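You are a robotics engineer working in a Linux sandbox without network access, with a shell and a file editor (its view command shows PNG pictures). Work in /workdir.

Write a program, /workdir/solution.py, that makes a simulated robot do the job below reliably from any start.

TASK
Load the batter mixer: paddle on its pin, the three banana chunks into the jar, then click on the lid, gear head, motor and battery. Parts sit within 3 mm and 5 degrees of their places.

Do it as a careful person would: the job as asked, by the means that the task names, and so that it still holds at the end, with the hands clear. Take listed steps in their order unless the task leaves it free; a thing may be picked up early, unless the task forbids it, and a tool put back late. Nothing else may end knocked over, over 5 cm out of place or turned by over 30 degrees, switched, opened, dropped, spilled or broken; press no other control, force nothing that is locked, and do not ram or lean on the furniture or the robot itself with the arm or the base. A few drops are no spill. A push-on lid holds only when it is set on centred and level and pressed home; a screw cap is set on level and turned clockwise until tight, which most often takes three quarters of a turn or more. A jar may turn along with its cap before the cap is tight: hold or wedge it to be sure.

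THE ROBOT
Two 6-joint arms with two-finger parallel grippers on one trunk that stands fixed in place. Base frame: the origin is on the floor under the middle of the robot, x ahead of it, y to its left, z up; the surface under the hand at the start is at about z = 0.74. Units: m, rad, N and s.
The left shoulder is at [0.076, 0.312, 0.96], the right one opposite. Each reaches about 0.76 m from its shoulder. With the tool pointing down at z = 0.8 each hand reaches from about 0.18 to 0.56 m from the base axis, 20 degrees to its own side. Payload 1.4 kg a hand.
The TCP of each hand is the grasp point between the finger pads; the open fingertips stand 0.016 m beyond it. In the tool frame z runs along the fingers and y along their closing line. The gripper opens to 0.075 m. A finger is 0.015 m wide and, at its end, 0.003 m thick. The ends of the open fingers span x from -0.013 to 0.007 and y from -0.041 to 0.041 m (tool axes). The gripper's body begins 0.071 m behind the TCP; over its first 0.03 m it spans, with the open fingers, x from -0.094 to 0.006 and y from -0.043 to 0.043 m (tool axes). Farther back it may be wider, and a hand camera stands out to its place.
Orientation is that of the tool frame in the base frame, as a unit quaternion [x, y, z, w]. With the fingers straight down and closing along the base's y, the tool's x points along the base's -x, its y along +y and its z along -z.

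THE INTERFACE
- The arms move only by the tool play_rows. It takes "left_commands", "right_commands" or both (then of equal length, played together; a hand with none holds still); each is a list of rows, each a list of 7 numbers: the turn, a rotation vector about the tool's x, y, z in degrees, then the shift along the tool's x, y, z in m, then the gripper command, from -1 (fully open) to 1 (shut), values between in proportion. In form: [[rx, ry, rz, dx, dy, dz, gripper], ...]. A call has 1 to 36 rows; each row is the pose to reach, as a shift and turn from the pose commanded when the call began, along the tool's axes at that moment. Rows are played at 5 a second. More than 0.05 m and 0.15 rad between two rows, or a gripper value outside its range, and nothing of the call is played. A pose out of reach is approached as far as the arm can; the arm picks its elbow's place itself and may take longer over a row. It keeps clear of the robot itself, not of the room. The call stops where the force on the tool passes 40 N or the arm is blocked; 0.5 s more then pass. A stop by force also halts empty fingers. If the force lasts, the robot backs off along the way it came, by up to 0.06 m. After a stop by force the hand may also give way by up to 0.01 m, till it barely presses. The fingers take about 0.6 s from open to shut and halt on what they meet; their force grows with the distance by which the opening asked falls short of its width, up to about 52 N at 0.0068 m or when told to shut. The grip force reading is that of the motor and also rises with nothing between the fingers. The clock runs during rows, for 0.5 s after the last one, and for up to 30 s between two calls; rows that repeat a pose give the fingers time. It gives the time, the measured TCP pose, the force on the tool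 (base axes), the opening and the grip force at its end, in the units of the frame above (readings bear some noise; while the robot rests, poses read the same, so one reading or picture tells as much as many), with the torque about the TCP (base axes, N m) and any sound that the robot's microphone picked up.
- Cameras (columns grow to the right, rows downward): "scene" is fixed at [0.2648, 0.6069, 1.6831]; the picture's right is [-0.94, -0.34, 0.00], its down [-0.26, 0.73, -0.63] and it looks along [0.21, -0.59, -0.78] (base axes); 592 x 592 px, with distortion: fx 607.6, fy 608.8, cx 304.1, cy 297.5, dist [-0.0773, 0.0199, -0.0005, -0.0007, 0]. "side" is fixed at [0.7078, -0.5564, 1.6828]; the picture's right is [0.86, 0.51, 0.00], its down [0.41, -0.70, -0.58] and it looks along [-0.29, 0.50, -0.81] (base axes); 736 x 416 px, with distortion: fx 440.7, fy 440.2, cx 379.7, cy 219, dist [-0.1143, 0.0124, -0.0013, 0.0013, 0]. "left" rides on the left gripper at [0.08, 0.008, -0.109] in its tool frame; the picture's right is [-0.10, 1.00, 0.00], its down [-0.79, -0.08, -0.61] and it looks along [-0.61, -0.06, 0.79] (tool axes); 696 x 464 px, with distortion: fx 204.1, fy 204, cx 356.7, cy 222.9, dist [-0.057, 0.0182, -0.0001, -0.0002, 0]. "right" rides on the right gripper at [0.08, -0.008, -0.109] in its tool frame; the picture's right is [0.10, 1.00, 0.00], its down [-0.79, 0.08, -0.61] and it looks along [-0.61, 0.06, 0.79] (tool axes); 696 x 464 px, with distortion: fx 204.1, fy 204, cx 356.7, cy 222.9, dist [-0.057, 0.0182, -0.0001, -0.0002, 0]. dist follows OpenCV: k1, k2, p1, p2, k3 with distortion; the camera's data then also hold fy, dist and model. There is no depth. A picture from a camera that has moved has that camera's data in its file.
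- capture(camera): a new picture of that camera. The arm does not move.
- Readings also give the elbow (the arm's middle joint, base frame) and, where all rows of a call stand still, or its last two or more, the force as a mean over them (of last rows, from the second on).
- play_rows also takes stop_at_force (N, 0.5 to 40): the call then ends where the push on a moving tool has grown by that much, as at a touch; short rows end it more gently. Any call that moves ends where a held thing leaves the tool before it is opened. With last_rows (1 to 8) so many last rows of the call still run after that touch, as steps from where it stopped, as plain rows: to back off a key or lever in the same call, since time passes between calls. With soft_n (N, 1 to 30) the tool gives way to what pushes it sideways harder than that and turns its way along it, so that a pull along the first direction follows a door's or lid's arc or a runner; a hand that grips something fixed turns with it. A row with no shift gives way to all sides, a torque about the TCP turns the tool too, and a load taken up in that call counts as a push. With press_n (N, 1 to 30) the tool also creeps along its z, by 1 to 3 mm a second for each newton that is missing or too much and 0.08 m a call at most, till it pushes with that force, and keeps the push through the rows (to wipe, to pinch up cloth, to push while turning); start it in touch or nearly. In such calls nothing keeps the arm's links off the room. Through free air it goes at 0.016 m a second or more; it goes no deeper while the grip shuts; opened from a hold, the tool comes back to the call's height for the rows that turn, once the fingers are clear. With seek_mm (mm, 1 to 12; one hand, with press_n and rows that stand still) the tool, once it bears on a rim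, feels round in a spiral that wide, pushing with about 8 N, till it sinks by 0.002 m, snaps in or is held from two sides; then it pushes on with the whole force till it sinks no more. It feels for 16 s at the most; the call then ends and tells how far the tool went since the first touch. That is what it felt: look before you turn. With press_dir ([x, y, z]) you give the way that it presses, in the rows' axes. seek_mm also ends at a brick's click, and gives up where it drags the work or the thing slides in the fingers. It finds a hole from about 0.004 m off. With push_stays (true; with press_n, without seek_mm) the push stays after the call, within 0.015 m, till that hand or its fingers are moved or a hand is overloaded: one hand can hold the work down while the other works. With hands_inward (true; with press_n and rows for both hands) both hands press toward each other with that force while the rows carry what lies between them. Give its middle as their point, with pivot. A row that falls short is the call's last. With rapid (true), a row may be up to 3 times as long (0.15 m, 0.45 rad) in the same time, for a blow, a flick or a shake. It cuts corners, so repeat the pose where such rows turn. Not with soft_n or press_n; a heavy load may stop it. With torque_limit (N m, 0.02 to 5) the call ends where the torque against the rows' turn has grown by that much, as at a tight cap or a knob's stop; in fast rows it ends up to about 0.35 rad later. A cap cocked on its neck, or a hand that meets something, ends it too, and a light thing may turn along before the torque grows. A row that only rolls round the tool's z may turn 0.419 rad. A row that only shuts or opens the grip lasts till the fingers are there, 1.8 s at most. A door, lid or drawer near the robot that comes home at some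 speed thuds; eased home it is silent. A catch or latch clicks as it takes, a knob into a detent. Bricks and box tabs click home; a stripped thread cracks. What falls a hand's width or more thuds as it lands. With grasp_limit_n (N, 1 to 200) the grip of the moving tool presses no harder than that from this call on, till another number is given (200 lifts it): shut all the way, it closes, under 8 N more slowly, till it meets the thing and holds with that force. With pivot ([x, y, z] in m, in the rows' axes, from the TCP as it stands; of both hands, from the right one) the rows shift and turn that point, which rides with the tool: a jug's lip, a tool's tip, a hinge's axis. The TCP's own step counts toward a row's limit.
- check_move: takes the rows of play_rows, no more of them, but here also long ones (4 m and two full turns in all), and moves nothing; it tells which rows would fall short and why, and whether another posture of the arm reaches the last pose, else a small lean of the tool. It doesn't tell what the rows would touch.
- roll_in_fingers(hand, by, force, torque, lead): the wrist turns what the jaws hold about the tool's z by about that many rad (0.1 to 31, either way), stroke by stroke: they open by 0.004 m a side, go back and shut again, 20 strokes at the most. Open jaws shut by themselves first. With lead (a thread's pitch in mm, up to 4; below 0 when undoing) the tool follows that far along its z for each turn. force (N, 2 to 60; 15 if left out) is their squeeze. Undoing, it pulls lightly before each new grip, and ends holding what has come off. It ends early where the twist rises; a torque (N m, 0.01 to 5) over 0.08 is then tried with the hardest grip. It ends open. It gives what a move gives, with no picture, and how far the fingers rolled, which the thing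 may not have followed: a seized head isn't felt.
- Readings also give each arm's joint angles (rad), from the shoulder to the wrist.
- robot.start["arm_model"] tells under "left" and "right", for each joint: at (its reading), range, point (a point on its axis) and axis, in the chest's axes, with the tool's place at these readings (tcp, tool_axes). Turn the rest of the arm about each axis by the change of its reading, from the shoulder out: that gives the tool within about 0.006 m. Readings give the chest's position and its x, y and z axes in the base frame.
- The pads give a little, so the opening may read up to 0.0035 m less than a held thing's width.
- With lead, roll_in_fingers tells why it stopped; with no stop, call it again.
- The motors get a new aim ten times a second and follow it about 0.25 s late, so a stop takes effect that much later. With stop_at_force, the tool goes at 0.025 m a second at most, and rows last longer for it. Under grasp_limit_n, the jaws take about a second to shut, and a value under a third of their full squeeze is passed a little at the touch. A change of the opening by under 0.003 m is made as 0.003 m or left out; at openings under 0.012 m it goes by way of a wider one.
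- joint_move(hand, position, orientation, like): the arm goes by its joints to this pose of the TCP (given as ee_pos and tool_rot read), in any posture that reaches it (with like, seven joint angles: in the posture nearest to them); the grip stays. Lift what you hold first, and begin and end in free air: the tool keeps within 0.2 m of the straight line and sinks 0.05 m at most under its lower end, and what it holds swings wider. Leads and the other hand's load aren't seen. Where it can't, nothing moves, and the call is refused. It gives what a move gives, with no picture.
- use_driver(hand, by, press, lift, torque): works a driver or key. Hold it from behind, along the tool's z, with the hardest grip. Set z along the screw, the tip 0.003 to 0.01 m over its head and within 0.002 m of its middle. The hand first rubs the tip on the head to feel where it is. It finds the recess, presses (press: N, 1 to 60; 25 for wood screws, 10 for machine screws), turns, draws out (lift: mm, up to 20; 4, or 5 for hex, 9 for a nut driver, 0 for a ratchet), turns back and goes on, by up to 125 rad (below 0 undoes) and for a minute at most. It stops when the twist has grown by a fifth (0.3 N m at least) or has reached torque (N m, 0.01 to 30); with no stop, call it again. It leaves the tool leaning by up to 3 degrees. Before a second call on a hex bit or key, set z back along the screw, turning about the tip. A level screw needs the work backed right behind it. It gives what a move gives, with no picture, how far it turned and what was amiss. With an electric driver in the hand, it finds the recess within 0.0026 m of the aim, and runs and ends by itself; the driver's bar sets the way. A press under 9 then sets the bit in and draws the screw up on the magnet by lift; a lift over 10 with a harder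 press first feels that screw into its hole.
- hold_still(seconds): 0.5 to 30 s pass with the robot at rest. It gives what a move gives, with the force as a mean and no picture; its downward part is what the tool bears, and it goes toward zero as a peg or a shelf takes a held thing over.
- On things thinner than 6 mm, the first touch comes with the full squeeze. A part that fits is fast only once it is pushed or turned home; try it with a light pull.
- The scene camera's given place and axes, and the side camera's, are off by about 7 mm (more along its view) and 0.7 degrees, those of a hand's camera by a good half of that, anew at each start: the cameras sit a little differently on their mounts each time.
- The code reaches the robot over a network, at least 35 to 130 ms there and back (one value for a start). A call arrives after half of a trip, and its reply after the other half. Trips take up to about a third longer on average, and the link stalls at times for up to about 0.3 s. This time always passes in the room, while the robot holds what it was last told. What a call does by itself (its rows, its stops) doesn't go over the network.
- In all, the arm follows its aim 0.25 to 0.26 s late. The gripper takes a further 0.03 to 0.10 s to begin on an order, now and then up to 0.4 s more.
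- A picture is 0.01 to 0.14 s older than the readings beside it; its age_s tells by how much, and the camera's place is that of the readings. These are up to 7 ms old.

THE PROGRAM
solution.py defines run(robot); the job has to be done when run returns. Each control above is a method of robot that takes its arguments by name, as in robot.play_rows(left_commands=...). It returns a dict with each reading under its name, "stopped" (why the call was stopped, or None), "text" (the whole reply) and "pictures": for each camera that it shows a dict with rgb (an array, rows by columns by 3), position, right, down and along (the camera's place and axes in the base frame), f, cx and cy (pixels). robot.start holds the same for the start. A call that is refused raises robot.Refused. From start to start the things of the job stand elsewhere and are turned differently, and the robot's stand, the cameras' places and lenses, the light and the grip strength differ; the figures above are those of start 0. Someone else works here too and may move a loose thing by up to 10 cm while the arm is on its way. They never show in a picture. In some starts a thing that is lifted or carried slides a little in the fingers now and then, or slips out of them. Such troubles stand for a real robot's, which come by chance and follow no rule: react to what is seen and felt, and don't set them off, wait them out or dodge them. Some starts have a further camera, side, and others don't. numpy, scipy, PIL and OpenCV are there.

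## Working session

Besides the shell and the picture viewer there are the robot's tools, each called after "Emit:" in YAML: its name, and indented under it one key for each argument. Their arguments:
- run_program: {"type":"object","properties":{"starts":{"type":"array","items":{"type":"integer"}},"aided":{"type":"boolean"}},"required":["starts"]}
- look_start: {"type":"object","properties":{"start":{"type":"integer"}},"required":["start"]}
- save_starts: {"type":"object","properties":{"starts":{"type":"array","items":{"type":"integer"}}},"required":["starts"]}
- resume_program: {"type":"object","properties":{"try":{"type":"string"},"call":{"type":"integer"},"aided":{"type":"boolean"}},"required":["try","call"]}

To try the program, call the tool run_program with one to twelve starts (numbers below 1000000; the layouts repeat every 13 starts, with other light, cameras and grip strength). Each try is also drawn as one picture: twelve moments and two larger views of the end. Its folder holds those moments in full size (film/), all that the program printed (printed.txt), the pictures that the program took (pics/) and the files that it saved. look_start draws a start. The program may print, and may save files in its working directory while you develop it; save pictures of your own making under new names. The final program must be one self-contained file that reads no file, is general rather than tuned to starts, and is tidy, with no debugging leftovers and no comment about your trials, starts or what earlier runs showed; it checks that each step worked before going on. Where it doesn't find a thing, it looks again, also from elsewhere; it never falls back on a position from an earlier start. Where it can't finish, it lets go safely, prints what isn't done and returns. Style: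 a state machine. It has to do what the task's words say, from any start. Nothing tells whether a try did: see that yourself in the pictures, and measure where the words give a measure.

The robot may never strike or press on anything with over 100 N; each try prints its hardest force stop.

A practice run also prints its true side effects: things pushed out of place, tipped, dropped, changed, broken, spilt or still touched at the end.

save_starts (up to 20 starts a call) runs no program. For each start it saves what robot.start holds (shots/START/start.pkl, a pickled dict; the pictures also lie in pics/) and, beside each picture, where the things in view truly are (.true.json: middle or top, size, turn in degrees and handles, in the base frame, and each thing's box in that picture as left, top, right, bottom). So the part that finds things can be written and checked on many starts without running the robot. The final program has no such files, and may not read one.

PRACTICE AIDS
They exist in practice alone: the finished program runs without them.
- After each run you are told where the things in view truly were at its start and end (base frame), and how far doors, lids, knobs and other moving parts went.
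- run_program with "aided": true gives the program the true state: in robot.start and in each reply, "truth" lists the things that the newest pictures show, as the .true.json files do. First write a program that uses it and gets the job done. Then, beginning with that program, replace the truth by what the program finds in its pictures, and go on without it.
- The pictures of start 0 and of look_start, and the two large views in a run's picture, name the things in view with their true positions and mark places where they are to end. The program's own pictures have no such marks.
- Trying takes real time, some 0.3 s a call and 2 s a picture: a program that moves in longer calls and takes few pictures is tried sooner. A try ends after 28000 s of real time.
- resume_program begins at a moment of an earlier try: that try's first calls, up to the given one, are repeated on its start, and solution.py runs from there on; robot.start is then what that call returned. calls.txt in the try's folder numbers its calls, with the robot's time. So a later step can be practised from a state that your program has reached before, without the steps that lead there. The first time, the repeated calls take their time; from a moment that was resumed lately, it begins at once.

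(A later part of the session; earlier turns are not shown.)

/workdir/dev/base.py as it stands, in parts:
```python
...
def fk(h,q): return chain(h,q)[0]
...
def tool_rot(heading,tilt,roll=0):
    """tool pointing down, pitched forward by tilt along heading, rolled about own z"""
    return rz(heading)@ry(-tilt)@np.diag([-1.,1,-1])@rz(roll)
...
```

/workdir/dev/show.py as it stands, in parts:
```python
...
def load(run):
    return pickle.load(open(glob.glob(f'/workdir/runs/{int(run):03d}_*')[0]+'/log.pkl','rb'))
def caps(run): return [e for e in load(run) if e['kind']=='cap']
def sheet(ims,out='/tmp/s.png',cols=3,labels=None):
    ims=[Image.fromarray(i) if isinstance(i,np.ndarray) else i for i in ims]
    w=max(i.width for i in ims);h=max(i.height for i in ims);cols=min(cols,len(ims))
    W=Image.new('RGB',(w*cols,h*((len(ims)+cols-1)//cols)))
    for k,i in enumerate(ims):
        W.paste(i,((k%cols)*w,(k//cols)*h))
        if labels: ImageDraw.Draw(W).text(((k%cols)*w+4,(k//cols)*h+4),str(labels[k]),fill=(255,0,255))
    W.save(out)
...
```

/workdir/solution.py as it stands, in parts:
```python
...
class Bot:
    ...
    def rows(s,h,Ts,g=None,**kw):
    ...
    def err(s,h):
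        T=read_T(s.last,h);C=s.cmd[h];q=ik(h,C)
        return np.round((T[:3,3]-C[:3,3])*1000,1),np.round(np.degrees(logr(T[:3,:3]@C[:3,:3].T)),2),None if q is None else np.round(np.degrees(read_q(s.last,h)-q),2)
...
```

View /tmp/s.png

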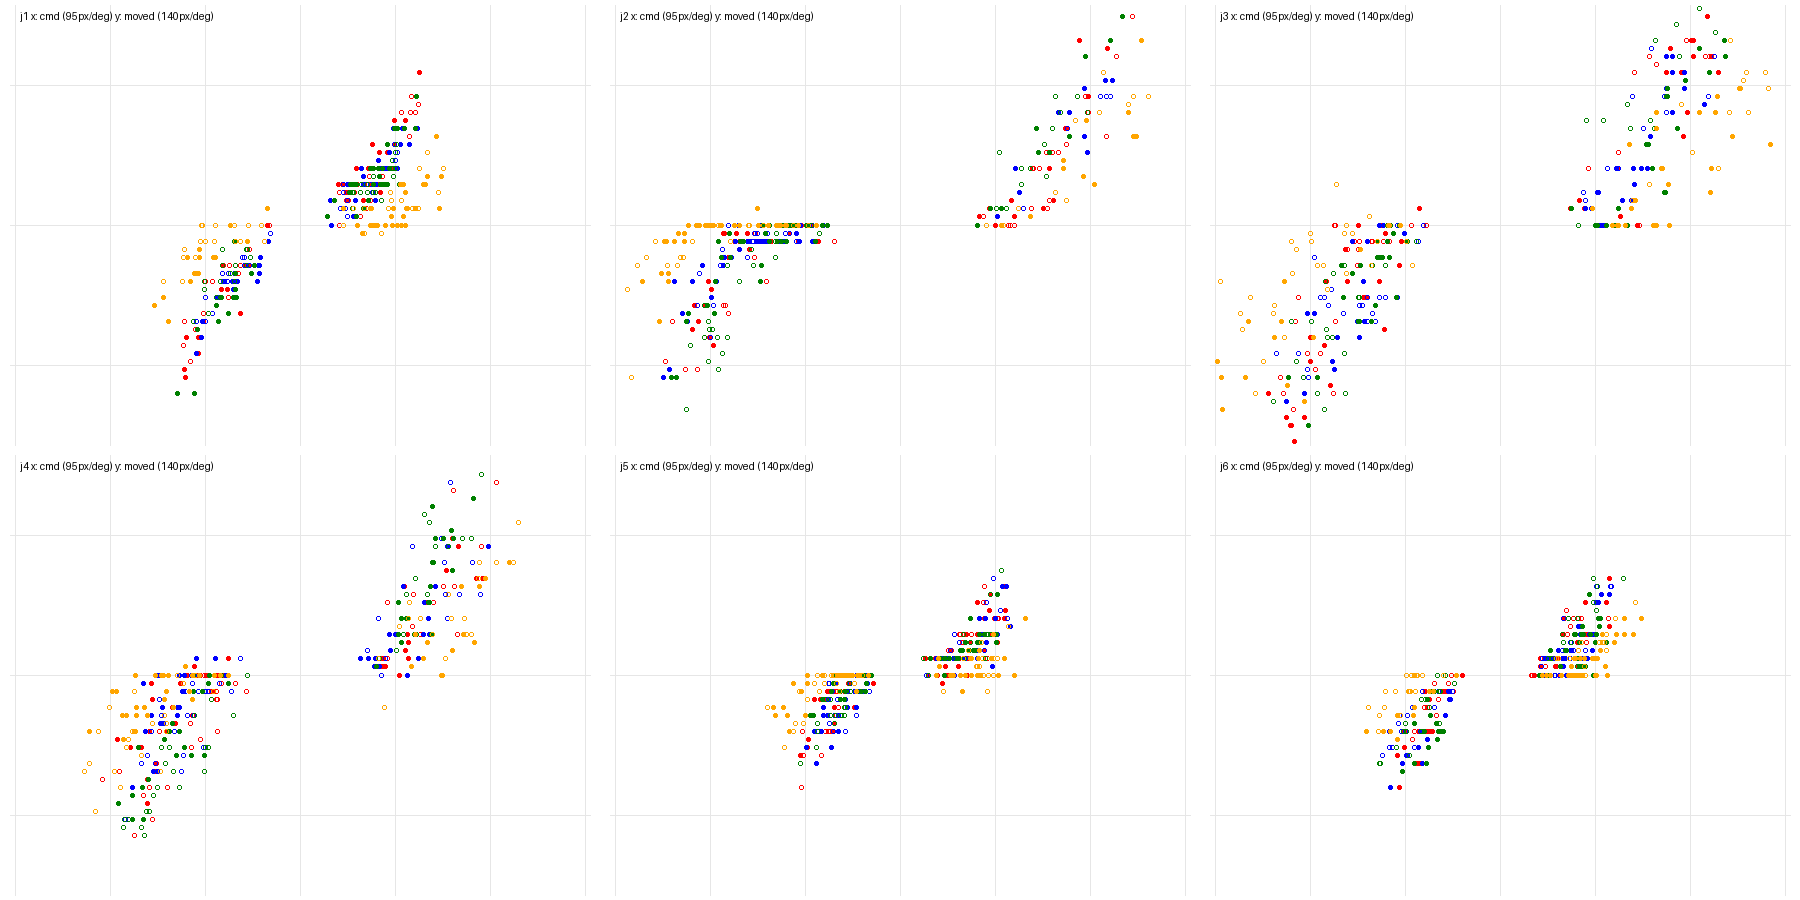

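```bash
mkdir -p /workdir/src && cd /workdir/src && cat > p1_math.py <<'E'
import itertools

import cv2
import numpy as np
from scipy.spatial import ConvexHull
from scipy.spatial.transform import Rotation

MM = 0.001
DEG = np.pi / 180
UP = np.array([0.0, 0.0, 1.0])


# ---------------------------------------------------------------- geometry

def unit(v):
    v = np.asarray(v, float)
    return v / np.maximum(np.linalg.norm(v, axis=-1, keepdims=True), 1e-12)


def turn(vector):
    return cv2.Rodrigues(np.asarray(vector, float))[0]


def turn_vector(R):
    return Rotation.from_matrix(R).as_rotvec()


def turn_between(a, b):
    normal = np.cross(a, b)
    return turn(unit(normal) * np.arctan2(np.linalg.norm(normal), a @ b))


def angle_between(a, b):
    return np.arctan2(np.linalg.norm(np.cross(a, b)), a @ b)


def rx(a):
    c, s = np.cos(a), np.sin(a)
    return np.array([[1, 0, 0], [0, c, -s], [0, s, c]])


def ry(a):
    c, s = np.cos(a), np.sin(a)
    return np.array([[c, 0, s], [0, 1, 0], [-s, 0, c]])


def rz(a):
    c, s = np.cos(a), np.sin(a)
    return np.array([[c, -s, 0], [s, c, 0], [0, 0, 1]])


def pose(R=None, p=(0, 0, 0)):
    T = np.eye(4)
    T[:3, 3] = p
    if R is not None:
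        T[:3, :3] = R
    return T


def inverse(T):
    return pose(T[:3, :3].T, -T[:3, :3].T @ T[:3, 3])


def apply(T, points):
    return np.asarray(points) @ T[:3, :3].T + T[:3, 3]


def shifted(T, by):
    return pose(T[:3, :3], T[:3, 3] + by)


def lifted(T, height):
    return shifted(T, UP * height)


def leaning(heading, tilt):
    """Tool axes with the fingers down, then pitched forward along the heading."""
    return rz(heading) @ ry(np.pi - tilt)


# ---------------------------------------------------------------- kinematics

SIDES = {"left": -1.0, "right": 1.0}
JOINT_LOW = np.array([-2.583, -1.536, 0.24, -1.536, 0.035, -2.059])
JOINT_HIGH = np.array([3.019, 2.059, 3.054, 1.536, 3.107, 2.059])
UPPER_ARM, FOREARM, WRIST = 0.264, np.array([0.245, 0.0, 0.06]), 0.074
TCP_FROM_WRIST = np.array([-0.044, 0.0, 0.1663])
TOOL_AXES = ry(np.pi / 2)


def shoulder(side):
    return np.array([0.06, -0.3 * SIDES[side], 0.96])


def bearing(side, point):
    offset = point - shoulder(side)
    return np.arctan2(offset[1], offset[0])


def chain(side, q):
    """The tool's pose, a point on each joint's axis, and those axes."""
    s = SIDES[side]
    base = rz(s * q[0])
    points = [shoulder(side), shoulder(side) + base[:, 0] * 0.02]
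    points.append(points[-1] + base @ ry(q[1])[:, 2] * UPPER_ARM)
    points.append(points[-1] + base @ ry(q[1] + q[2] - np.pi / 2) @ FOREARM)
    pitched = base @ ry(q[1] + q[2] + q[3] - np.pi / 2)
    points += [points[-1] + pitched[:, 0] * WRIST] * 2
    R = pitched @ rz(-s * (q[4] - np.pi / 2)) @ rx(s * q[5]) @ TOOL_AXES
    axes = [s * UP, base[:, 1], base[:, 1], base[:, 1], -s * pitched[:, 2], s * R[:, 2]]
    return pose(R, points[-1] + R @ TCP_FROM_WRIST), np.array(points), np.array(axes)


def forward(side, q):
    return chain(side, q)[0]


def jacobian(side, q, point):
    """Speed of a point that rides with the tool, and the tool's spin, for each joint."""
    _, points, axes = chain(side, q)
    return np.vstack([np.cross(axes, point - points).T, axes.T])


def solve_joints(side, T):
    """The joint angles for a tool pose, or None if the arm is too short."""
    s, R = SIDES[side], T[:3, :3]
    wrist = T[:3, 3] - R @ TCP_FROM_WRIST - shoulder(side)
    swing = np.arctan2(wrist[1], wrist[0])
    base = rz(swing)
    along, wrist = base.T @ R[:, 2], base.T @ wrist
    yaw, pitch = np.arcsin(np.clip(along[1], -1, 1)), np.arctan2(-along[2], along[0])
    out, up = wrist[0] - 0.02 - WRIST * np.cos(pitch), wrist[2] + WRIST * np.sin(pitch)
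    forearm = np.linalg.norm(FOREARM)
    cosine = (out ** 2 + up ** 2 - UPPER_ARM ** 2 - forearm ** 2) / (2 * UPPER_ARM * forearm)
    if abs(cosine) > 1:
        return None
    bend = np.arccos(cosine)
    lift = np.arctan2(out, up) - np.arctan2(forearm * np.sin(bend), UPPER_ARM + forearm * cosine)
    elbow = bend + np.arctan2(FOREARM[2], FOREARM[0])
    nod = (pitch - lift - elbow + 1.5 * np.pi) % (2 * np.pi) - np.pi
    roll = (base @ ry(pitch) @ rz(yaw)).T @ R @ TOOL_AXES.T
    return np.array([s * swing, lift, elbow, nod, np.pi / 2 - s * yaw, s * np.arctan2(roll[2, 1], roll[1, 1])])
E
cat > ../dev/e5.py <<'E'
import pickle
from scipy.spatial.transform import Rotation as Rot
class A:
    def __init__(s,robot,h):
        s.r=robot;s.h=h;s.g=-1;s.read(robot.start);s.sync()
        s.lead=np.array([[.4,1.05,.9,.8,.5,.5],[-.4,-1.45,-1.0,-.8,-.5,-.5]])*DEG
    def read(s,r):
        h=s.h;q=np.array(r[h+'_joint angles'])[[0,1,3,4,5,6]];p=forward(h,q)[:3,3];J=jacobian(h,q,p)[:3]
        s.q=q+J.T@np.linalg.solve(J@J.T+.04*np.eye(3),r[h+'_ee_pos']-p);s.F=np.array(r[h+'_force']);s.M=np.array(r[h+'_moment']);s.last=r
    def sync(s):
        T=forward(s.h,s.q);s.aim=s.q.copy()
        s.read(s.r.joint_move(hand=s.h,position=T[:3,3].tolist(),orientation=Rot.from_matrix(T[:3,:3]).as_quat().tolist()))
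    def play(s,aims,**kw):
        out=[];prev=s.aim
        for a in aims:
            D=inverse(forward(s.h,prev))@forward(s.h,a);n=int(max(np.linalg.norm(D[:3,3])/.04,np.linalg.norm(turn_vector(D[:3,:3]))/.13))+1
            out+=[prev+(a-prev)*(k+1)/n for k in range(n)];prev=a
        for i in range(0,len(out),36):
            C=inverse(forward(s.h,s.aim));rows=[]
            for a in out[i:i+36]:
                D=C@forward(s.h,a);rows.append([*(turn_vector(D[:3,:3])/DEG).tolist(),*D[:3,3].tolist(),s.g])
            r=s.r.play_rows(**{s.h+'_commands':rows},**kw);s.aim=a;s.read(r)
            if r['stopped']: print('STOPPED',r['stopped']);return r
        return r
    def go(s,q,n=None):
        d=q-s.q;n=n or int(abs(d).max()/.08)+2;lead=np.where(d>0,s.lead[0],s.lead[1])*np.clip(abs(d)/(.5*DEG),0,1)*.85
        s.play([s.q+lead+d*(k+1)/n for k in range(n)]+[q+lead])
    def settle(s,goal):
        p=forward(s.h,goal)[:3,3];J=jacobian(s.h,goal,p)*np.array([1,1,1,.04,.04,.04])[:,None];log=[]
        for it in range(12):
            e=goal-s.q;err=J@e;log.append(round(np.linalg.norm(err[:2])*1000,1))
            coarse=abs(e[:3])>np.array([.15,.15,.2])*DEG
            if not coarse.any() and np.linalg.norm(err[:2])<.0003 and np.linalg.norm(err[3:])<.0005: break
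            free=np.r_[coarse,True,True,True];W=J*np.array([1,1,.1,1,1,1])[:,None]
            d=np.where(free,e,0);d[3:]+=np.linalg.lstsq(W[:,3:],W@(e-d),rcond=None)[0]
            d[3:]*=abs(d[3:])>np.array([.06,.06,.2])*DEG
            sg=np.sign(d);band=np.where(d>0,s.lead[0],-s.lead[1]);pre=(s.aim-s.q)*sg
            push=np.maximum(pre+np.maximum(.8*abs(d),.08*DEG),band*.7+.8*abs(d))
            s.play([np.where(sg!=0,s.q+sg*push,s.q+(s.aim-s.q)*.7)])
        print('settle',log,np.round(err[:3]*1000,1),np.round(err[3:]/.04/DEG,2))
def run(robot):
    np.set_printoptions(precision=2,suppress=True,linewidth=150)
    h='right';a=A(robot,h);rng=np.random.default_rng(0);log=[]
    try:
        def at(p,t): p=np.array(p);return solve_joints(h,pose(leaning(bearing(h,p),t*DEG),p))
        a.g=1
        for k in range(8):
            q=at(np.array([.55,-.25,.93])+rng.normal(0,.004 if k%4 else .015,3),45+rng.normal(0,1))
            if k%4==0: a.go(q)
            a.settle(q)
        def show(tag):
            T=forward(h,a.q);print(tag,'p',(T[:3,3]-T0[:3,3])*1000,'rot',turn_vector(T[:3,:3]@T0[:3,:3].T)/DEG,'F',a.F,'e',(a.aim-a.q)/DEG);log.append((tag,a.q,a.aim,a.F,a.M))
        q=at([.52,-.18,.79],45);a.go(at([.52,-.18,.86],45));a.go(q);a.settle(q);T0=forward(h,a.q);a.play([a.q.copy()])
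        for k in range(7):
            a.play([a.aim+np.array([0,.6,0,0,0,0])*DEG]);show('j2')
        q0=a.q.copy();T0=forward(h,q0);K=np.array([80,80,80,10,10,10.])
        for F in(4,8,12,16,20,25,30):
            tgt=q0+jacobian(h,q0,T0[:3,3])[2]*-F/K+[0,1*DEG,0,0,0,0]
            r=a.play([(a.aim+tgt)/2,tgt,tgt]);show(f'ff{F}')
            if r['stopped']: print(r['text'][:600]);break
        if not r['stopped']: a.play([a.aim+(q0-a.aim)*k/4 for k in(1,2,3,4)])
        else: a.sync()
        show('relaxed')
        for F in(8,16,24):
            R=forward(h,a.aim)[:3,:3]
            r=robot.play_rows(right_commands=[[0,0,0,0,0,0,1]]*10,press_n=F,press_dir=(R.T@-UP).tolist());a.read(r);show(f'pn{F}');print(r['stopped'],r['text'][-300:])
        a.sync();a.go(at([.5,-.18,.9],45))
    finally: pickle.dump(log,open('log.pkl','wb'))
E
cat p1_math.py ../dev/e5.py > ../solution.py; python3 - <<'E'
import sys;sys.path.insert(0,'../dev')
import base,numpy as np
from p1_math import *
for h in SIDES:
    q=np.array([.3,.5,1.2,.3,1.3,.4]);print(abs(forward(h,q)-base.fk(h,q)).max(),abs(solve_joints(h,forward(h,q))-q).max(),abs(leaning(.3,.5)-base.tool_rot(.3,.5)).max(),abs(chain(h,q)[2]-base.chain(h,q)[2]).max())
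E
```

```text
0.06988685551018459 2.220446049250313e-16 1.1102230246251565e-16 1.1102230246251565e-16
0.06988685551018459 2.220446049250313e-16 1.1102230246251565e-16 1.1102230246251565e-16
```

Emit:
run_program:
  starts: [1]
  aided: true

```text
start 1: the program crashed; ended at 21 s after 17 calls; force stops 0; side effects: none; picture: runs/008_start1/film.png
truly, at the start (base frame, m): mixer jar middle [0.54, 0.006, 0.804], turned 0.0 degrees; mixing paddle middle [0.492, 0.187, 0.8], turned -16.0 degrees; banana chunk middle [0.494, 0.343, 0.772], turned -91.0 degrees; banana chunk middle [0.488, 0.285, 0.772], turned -41.0 degrees; banana chunk middle [0.543, 0.309, 0.772], turned 9.0 degrees; splash lid middle [0.46, -0.296, 0.771], turned -91.0 degrees; gear head middle [0.49, -0.434, 0.776], turned 25.0 degrees; motor unit middle [0.592, -0.184, 0.777], turned 142.0 degrees; battery pack middle [0.591, -0.367, 0.772], turned 159.0 degrees; banana saucer middle [0.509, 0.312, 0.76], turned -91.0 degrees
truly, at the end (base frame, m): mixer jar middle [0.54, 0.006, 0.804], turned 0.0 degrees; mixing paddle middle [0.492, 0.187, 0.8], turned -16.0 degrees; banana chunk middle [0.494, 0.343, 0.772], turned -91.0 degrees; banana chunk middle [0.488, 0.285, 0.772], turned -41.0 degrees; banana chunk middle [0.543, 0.309, 0.772], turned 9.0 degrees; splash lid middle [0.46, -0.296, 0.771], turned -91.0 degrees; gear head middle [0.49, -0.434, 0.776], turned 25.0 degrees; motor unit middle [0.592, -0.184, 0.777], turned 142.0 degrees; battery pack middle [0.591, -0.367, 0.772], turned 159.0 degrees; banana saucer middle [0.509, 0.312, 0.76], turned -91.0 degrees
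settle [np.float64(326.3), np.float64(71.2), np.float64(229.3), np.float64(231.2), np.float64(225.2), np.float64(214.2), np.float64(248.8), np.float64(344.8), np.float64(462.7), np.float64(465.7), np.float64(472.6), np.float64(480.9)] [-223.9  425.6   10.4] [ 32.76 -42.56  19.5 ]
Traceback (most recent call last):
  File "solution.py", line 192, in run
    a.settle(q)
    ~~~~~~~~^^^
  File "solution.py", line 181, in settle
    s.play([np.where(sg!=0,s.q+sg*push,s.q+(s.aim-s.q)*.7)])
    ~~~~~~^^^^^^^^^^^^^^^^^^^^^^^^^^^^^^^^^^^^^^^^^^^^^^^^^^
  File "solution.py", line 164, in play
    r=s.r.play_rows(**{s.h+'_commands':rows},**kw);s.aim=a;s.read(r)
Refused: row 1 steps farther than a row can; nothing moved
```

```bash
cd /workdir/src; sed -i 's/np.array(\[-0.044, 0.0, 0.1663\])/np.array([0.044, 0.0, 0.1663])/' p1_math.py; sed -i 's/log.append(round(np.linalg.norm(err\[:2\])\*1000,1))/log.append(round(float(np.linalg.norm(err[:2]))*1000,1))/' ../dev/e5.py; cat p1_math.py ../dev/e5.py > ../solution.py; python3 - <<'E'
import sys;sys.path.insert(0,'../dev')
import base,numpy as np
from p1_math import *
for h in SIDES:
    q=np.array([.3,.5,1.2,.3,1.3,.4]);print(abs(forward(h,q)-base.fk(h,q)).max(),abs(solve_joints(h,forward(h,q))-q).max())
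E
```

```text
1.1102230246251565e-16 2.220446049250313e-16
1.1102230246251565e-16 2.220446049250313e-16
```

Emit:
run_program:
  starts: [1]
  aided: true

```text
start 1: the program ran to its end; ended at 76 s after 71 calls; force stops 0; side effects: none; picture: runs/009_start1/film.png
truly, at the start (base frame, m): mixer jar middle [0.54, 0.006, 0.804], turned 0.0 degrees; mixing paddle middle [0.492, 0.187, 0.8], turned -16.0 degrees; banana chunk middle [0.494, 0.343, 0.772], turned -91.0 degrees; banana chunk middle [0.488, 0.285, 0.772], turned -41.0 degrees; banana chunk middle [0.543, 0.309, 0.772], turned 9.0 degrees; splash lid middle [0.46, -0.296, 0.771], turned -91.0 degrees; gear head middle [0.49, -0.434, 0.776], turned 25.0 degrees; motor unit middle [0.592, -0.184, 0.777], turned 142.0 degrees; battery pack middle [0.591, -0.367, 0.772], turned 159.0 degrees; banana saucer middle [0.509, 0.312, 0.76], turned -91.0 degrees
truly, at the end (base frame, m): mixer jar middle [0.541, 0.006, 0.804], turned 0.0 degrees; mixing paddle middle [0.492, 0.187, 0.8], turned -16.0 degrees; banana chunk middle [0.494, 0.343, 0.772], turned -91.0 degrees; banana chunk middle [0.488, 0.285, 0.772], turned -41.0 degrees; banana chunk middle [0.543, 0.309, 0.772], turned 9.0 degrees; splash lid middle [0.46, -0.296, 0.771], turned -91.0 degrees; gear head middle [0.491, -0.434, 0.776], turned 25.0 degrees; motor unit middle [0.608, -0.176, 0.777], turned 46.0 degrees; battery pack middle [0.591, -0.367, 0.772], turned 159.0 degrees; mixer board middle [0.519, -0.013, 0.762], turned -91.0 degrees; mixer leaflet middle [0.769, 0.032, 0.873], turned -90.0 degrees; banana saucer middle [0.509, 0.312, 0.76], turned -91.0 degrees
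-0.   -0.01  0.11  0.  ]
j2 p [ -7.25  -1.31 -18.17] rot [-0.58  2.29  0.07] F [-2.5 -1.   3. ] e [-0.06  1.31  0.03 -0.1   0.02 -0.01]
j2 p [ -9.58  -1.4  -23.57] rot [-0.76  2.96  0.14] F [-1.6 -0.3  3.3] e [-0.12  1.21  0.03 -0.1   0.02 -0.01]
ff4 p [-1.1   0.27 -0.62] rot [-0.06  0.15  0.07] F [-0.1 -0.1  5.8] e [-0.07  2.29  0.7   2.87 -0.02  0.  ]
ff8 p [-1.88  1.04 -1.44] rot [-0.1   0.32  0.18] F [-0.9  0.  11.2] e [-0.19  3.48  1.54  5.69 -0.02  0.  ]
ff12 p [-3.06 -0.42 -2.66] rot [-0.1   0.72  0.08] F [-2.7 -1.2 13.6] e [-0.    4.7   2.33  8.31  0.1   0.  ]
ff16 p [-3.97 -1.22 -3.61] rot [-0.26  0.98  0.11] F [-2.4 -0.3 18.2] e [ 0.04  5.93  3.14 11.    0.08  0.12]
ff20 p [-6.09 -1.72 -5.36] rot [-0.42  1.3   0.08] F [-3.4 -0.6 22.2] e [ 0.    7.15  3.7  13.89 -0.02  0.12]
ff25 p [-10.08  -2.76 -10.77] rot [-0.59  2.24  0.12] F [-0.7 -0.6 23.9] e [ 0.04  8.23  4.52 17.33  0.07  0.12]
ff30 p [-11.26  -2.05 -11.73] rot [-0.62  2.36  0.24] F [ 0.3  0.8 30.3] e [-0.09  9.77  5.4  21.06  0.07  0.12]
relaxed p [0.24 0.36 0.09] rot [ 0.06 -0.2   0.04] F [0.  0.7 1.3] e [-0.03 -0.   -0.13  0.34  0.01 -0.  ]
pn8 p [13.98  4.61 -1.37] rot [ 1.07 -4.03  0.1 ] F [-3.2 -2.   5.5] e [-0.11 -1.96 -0.12  6.25 -0.    0.  ]
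None 
right_grip_force: 40.5
right_joint angles: [0.26, 0.682, 0.0, 2.056, -0.4, 1.573, 0.002]
right_elbow: [0.24, -0.2521, 1.165]
right joints allow a turn about the tool's z of: [2.094, -2.094]
chest position: [0.0001, -0.0, 0.9599]
chest axes: [[1.0, 0.0, 0.0001], [0.0, 1.0, 0.0], [-0.0001, 0.0, 1.0]]
pn16 p [43.82 12.63 -4.63] rot [  3.14 -11.43   0.12] F [-7.1 -2.5 18.4] e [-0.08 -7.07  1.67 17.25  0.1  -0.05]
None rce: 39.8
right_joint angles: [0.26, 0.771, 0.0, 2.025, -0.592, 1.571, 0.003]
right_elbow: [0.2571, -0.2481, 1.149]
right joints allow a turn about the tool's z of: [2.094, -2.094]
chest position: [-0.0002, 0.0001, 0.9599]
chest axes: [[1.0, 0.0, 0.0004], [0.0, 1.0, -0.0001], [-0.0004, 0.0001, 1.0]]
pn24 p [47.4  14.41 -2.7 ] rot [  3.58 -11.74   0.43] F [-1.7 -0.4  3.9] e [ 0.   -7.27  2.41 17.13  0.63 -0.06]
stopped in row 10 (right hand): the arm was blocked (hand on something outside); the commanded pose is now the measured one  allow a turn about the tool's z of: [2.094, -2.094]
chest position: [-0.0, -0.0, 0.9599]
chest axes: [[1.0, 0.0, 0.0002], [0.0, 1.0, 0.0], [-0.0002, 0.0, 1.0]]
stops so far: 1
stopped in row 10 (right hand): the arm was blocked (hand on something outside); the commanded pose is now the measured one
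```

```bash
cd /workdir; head -16 runs/009_start1/printed.txt | cut -c1-170; python3 - <<'E'
import pickle,numpy as np,sys
sys.path.insert(0,'src')
from p1_math import *
np.set_printoptions(precision=2,suppress=True)
for tag,q,aim,F,M in pickle.load(open('runs/009_start1/log.pkl','rb'))[5:15]:
    T=forward('right',q);J=jacobian('right',q,T[:3,3]);tau=-J.T@np.r_[F,M];print(tag,T[2,3].round(4),q/DEG,tau,M,tau/(aim-q))
E
```

```text
settle [2.2, 1.0, 0.2] [ 0.2 -0.  -0.4] [-0.35  0.01  0.14]
settle [5.2, 2.0, 0.9, 1.6, 0.3] [-0.3 -0.   1.4] [-0.07  0.03 -0.03]
settle [6.6, 3.1, 1.0, 1.0, 1.0, 0.0] [-0.   0.  -1.4] [-0.09  0.02  0.09]
settle [7.7, 3.7, 1.0, 0.4, 0.2, 0.7, 0.6, 0.5, 0.4, 0.3] [ 0.2 -0.1  1. ] [-0.16 -0.02  0.04]
settle [1.7, 1.0, 0.5, 0.4, 0.2] [ 0.1  0.2 -1.2] [0.   0.04 0.15]
settle [12.9, 5.4, 2.2, 1.6, 1.4, 0.8, 0.3] [ 0.2 -0.2  1.5] [ 0.07 -0.1   0.14]
settle [6.8, 3.8, 0.3] [ 0.1 -0.2  0.4] [0.01 0.01 0.11]
settle [5.4, 3.0, 1.1, 0.4, 0.6, 0.8, 0.7, 0.6, 0.1] [-0.1 -0.1  0.9] [-0.08 -0.08  0.09]
settle [1.8, 0.6, 0.5, 0.5, 0.5, 0.2] [ 0.2 -0.1  0.3] [ 0.04 -0.05  0.12]
j2 p [-0.32  0.44 -0.13] rot [0.01 0.04 0.06] F [ 1.5 -0.2  0.2] e [-0.05  0.6  -0.02 -0.01  0.02 -0.  ]
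j2 p [-0.37  0.45 -0.53] rot [-0.    0.08  0.07] F [-0.3  0.   1.4] e [-0.06  1.14 -0.01 -0.01  0.02 -0.01]
j2 p [-2.44  0.51 -5.6 ] rot [-0.16  0.7   0.14] F [-1.8 -1.7  2.5] e [-0.13  1.11 -0.02 -0.01  0.02 -0.01]
j2 p [ -4.44  -0.53 -11.47] rot [-0.28  1.42  0.12] F [-2.1 -1.   3.5] e [-0.03  0.95  0.    0.    0.13 -0.  ]
j2 p [ -5.35  -1.06 -13.81] rot [-0.37  1.72  0.08] F [-2.7 -0.1  2.2] e [ 0.    1.26 -0.   -0.01  0.11  0.  ]
j2 p [ -7.25  -1.31 -18.17] rot [-0.58  2.29  0.07] F [-2.5 -1.   3. ] e [-0.06  1.31  0.03 -0.1   0.02 -0.01]
j2 p [ -9.58  -1.4  -23.57] rot [-0.76  2.96  0.14] F [-1.6 -0.3  3.3] e [-0.12  1.21  0.03 -0.1   0.02 -0.01]
j2 0.7716 [ 14.74  36.41 117.69 -16.67  90.12   0.12] [ 0.16  0.86 -0.18 -0.14 -0.04 -0.  ] [ 0.03 -0.01  0.  ] [-144.32   37.61 -368.66   83.52  -96.75   29.97]
j2 0.7662 [ 14.8   37.11 117.68 -16.67  90.12   0.12] [-0.05  1.18  0.31  0.11  0.02 -0.01] [ 0.01 -0.02  0.  ] [ 25.42  55.79 525.18 -60.78  54.64  75.01]
ff4 0.7655 [ 14.87  37.1  117.8  -16.62  90.14   0.11] [ 0.01  2.51  1.56  0.67 -0.01  0.02] [-0.02  0.04  0.02] [-10.34  62.91 126.98  13.34  19.31 329.54]
ff8 0.7647 [ 14.99  37.18 117.78 -16.51  90.13   0.11] [-0.16  4.82  2.85  1.25  0.1   0.  ] [ 0.04 -0.01  0.05] [  47.81   79.47  106.1    12.63 -237.4    48.45]
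ff12 0.7635 [ 14.8   37.23 117.81 -16.21  90.     0.12] [ 0.27  5.58  2.79  1.22 -0.11 -0.01] [ 0.03 -0.13 -0.05] [-3516.99    67.96    68.76     8.42   -63.11 -4139.47]
ff16 0.7626 [ 14.75  37.29 117.82 -15.97  90.02  -0.  ] [-0.18  7.67  4.26  1.86  0.07  0.01] [ 0.02 -0.11  0.03] [-227.     74.17   77.64    9.7    46.46    6.93]
ff20 0.7608 [ 14.8   37.34 118.08 -15.93  90.12   0.  ] [-0.11  9.24  4.97  2.17  0.03 -0.03] [ 0.05 -0.17 -0.02] [-2860.33    74.05    76.87     8.96   -80.38   -14.69]
ff25 0.7554 [ 14.76  37.86 118.29 -15.71  90.02  -0.  ] [ 0.17 10.54  6.49  2.98 -0.08  0.04] [ 0.06 -0.3   0.01] [263.89  73.34  82.25   9.84 -59.18  17.9 ]
ff30 0.7544 [ 14.89  37.91 118.43 -15.79  90.02  -0.  ] [-0.36 13.57  8.76  4.02  0.16 -0.01] [ 0.1  -0.3   0.04] [235.95  79.61  92.88  10.93 124.82  -5.77]
relaxed 0.7663 [ 14.83  37.11 117.81 -17.01  90.11   0.12] [-0.36  0.64  0.47  0.23  0.16 -0.02] [ 0.03 -0.02  0.04] [   651.36 -10871.62   -213.53     39.26    806.49    314.52]
```

```bash
cd /workdir/dev; python3 - <<'E'
from show import *
import cv2
c=caps(4)
def cr(i,x,y,r,s): 
    im=c[i]['r']['pictures'][c[i]['cam']]['rgb'];return cv2.resize(im[max(0,y-r):y+r,max(0,x-r):x+r],(s,s),interpolation=cv2.INTER_CUBIC)
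sheet([cr(17,185,190,100,450),cr(14,505,160,55,450),cr(20,355,165,95,450),cr(18,355,120,70,450),cr(19,355,150,90,450),cr(16,150,110,110,450),cr(3,590,235,60,450),cr(21,355,110,100,450)],cols=4)
g=pickle.load(open('ba4_2.2.pkl','rb'))[0];print({k:round(float(v),2) for k,v in g.items()})
E
```

```text
{'g_sd': 20.0, 'g_sr': 18.5, 'g_r': 25.81, 'g_z1': 25.23, 'g_r2': 23.5, 'g_z2': 31.52, 'g_r3': 11.84, 'g_z3': 39.91, 'g_r4': 9.83, 'g_h': 43.52, 'l_rp': 49.0, 'l_z0': 6.72, 'l_r': 56.79, 'l_z1': 11.0, 'l_r1': 48.03, 'l_z1b': 10.25, 'l_rh': 20.0, 'l_zh': 10.05, 'l_h': 33.19, 'l_rb': 6.22, 'b_sd': 10.0, 'b_sr': 16.0, 'b_r': 23.46, 'b_z1': 31.32, 'b_z2': 33.97, 'b_r2': 19.65, 'b_h': 35.97, 'b_r3': 8.14, 'm_sd': 12.0, 'm_sr': 12.49, 'm_r': 23.34, 'm_z1': 23.35, 'm_z2': 55.5, 'm_z3': 76.75, 'm_r4': 21.32, 'm_z4': 77.87, 'm_r5': 14.79, 'm_z5': 85.75, 'm_r6': 12.09, 'm_h': 87.43, 'j_r': 58.14, 'j_z1': 4.17, 'j_r1': 50.09, 'j_z1b': 7.03, 'j_r2': 53.47, 'j_r3': 51.0, 'j_h': 101.02, 'j_ro': 47.57, 'j_zo': 24.74, 'j_rb': 8.08, 'j_zb': 26.42, 'j_rp': 3.04, 'j_zp': 59.65, 'p_r': 7.99, 'p_z1': 69.36, 'p_r2': 4.94, 'p_z2': 87.78, 'p_r3': 2.99, 'p_h': 91.48, 'c_r': 14.5, 'c_h': 26.17, 's_r': 74.96, 's_h': 11.84}
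```

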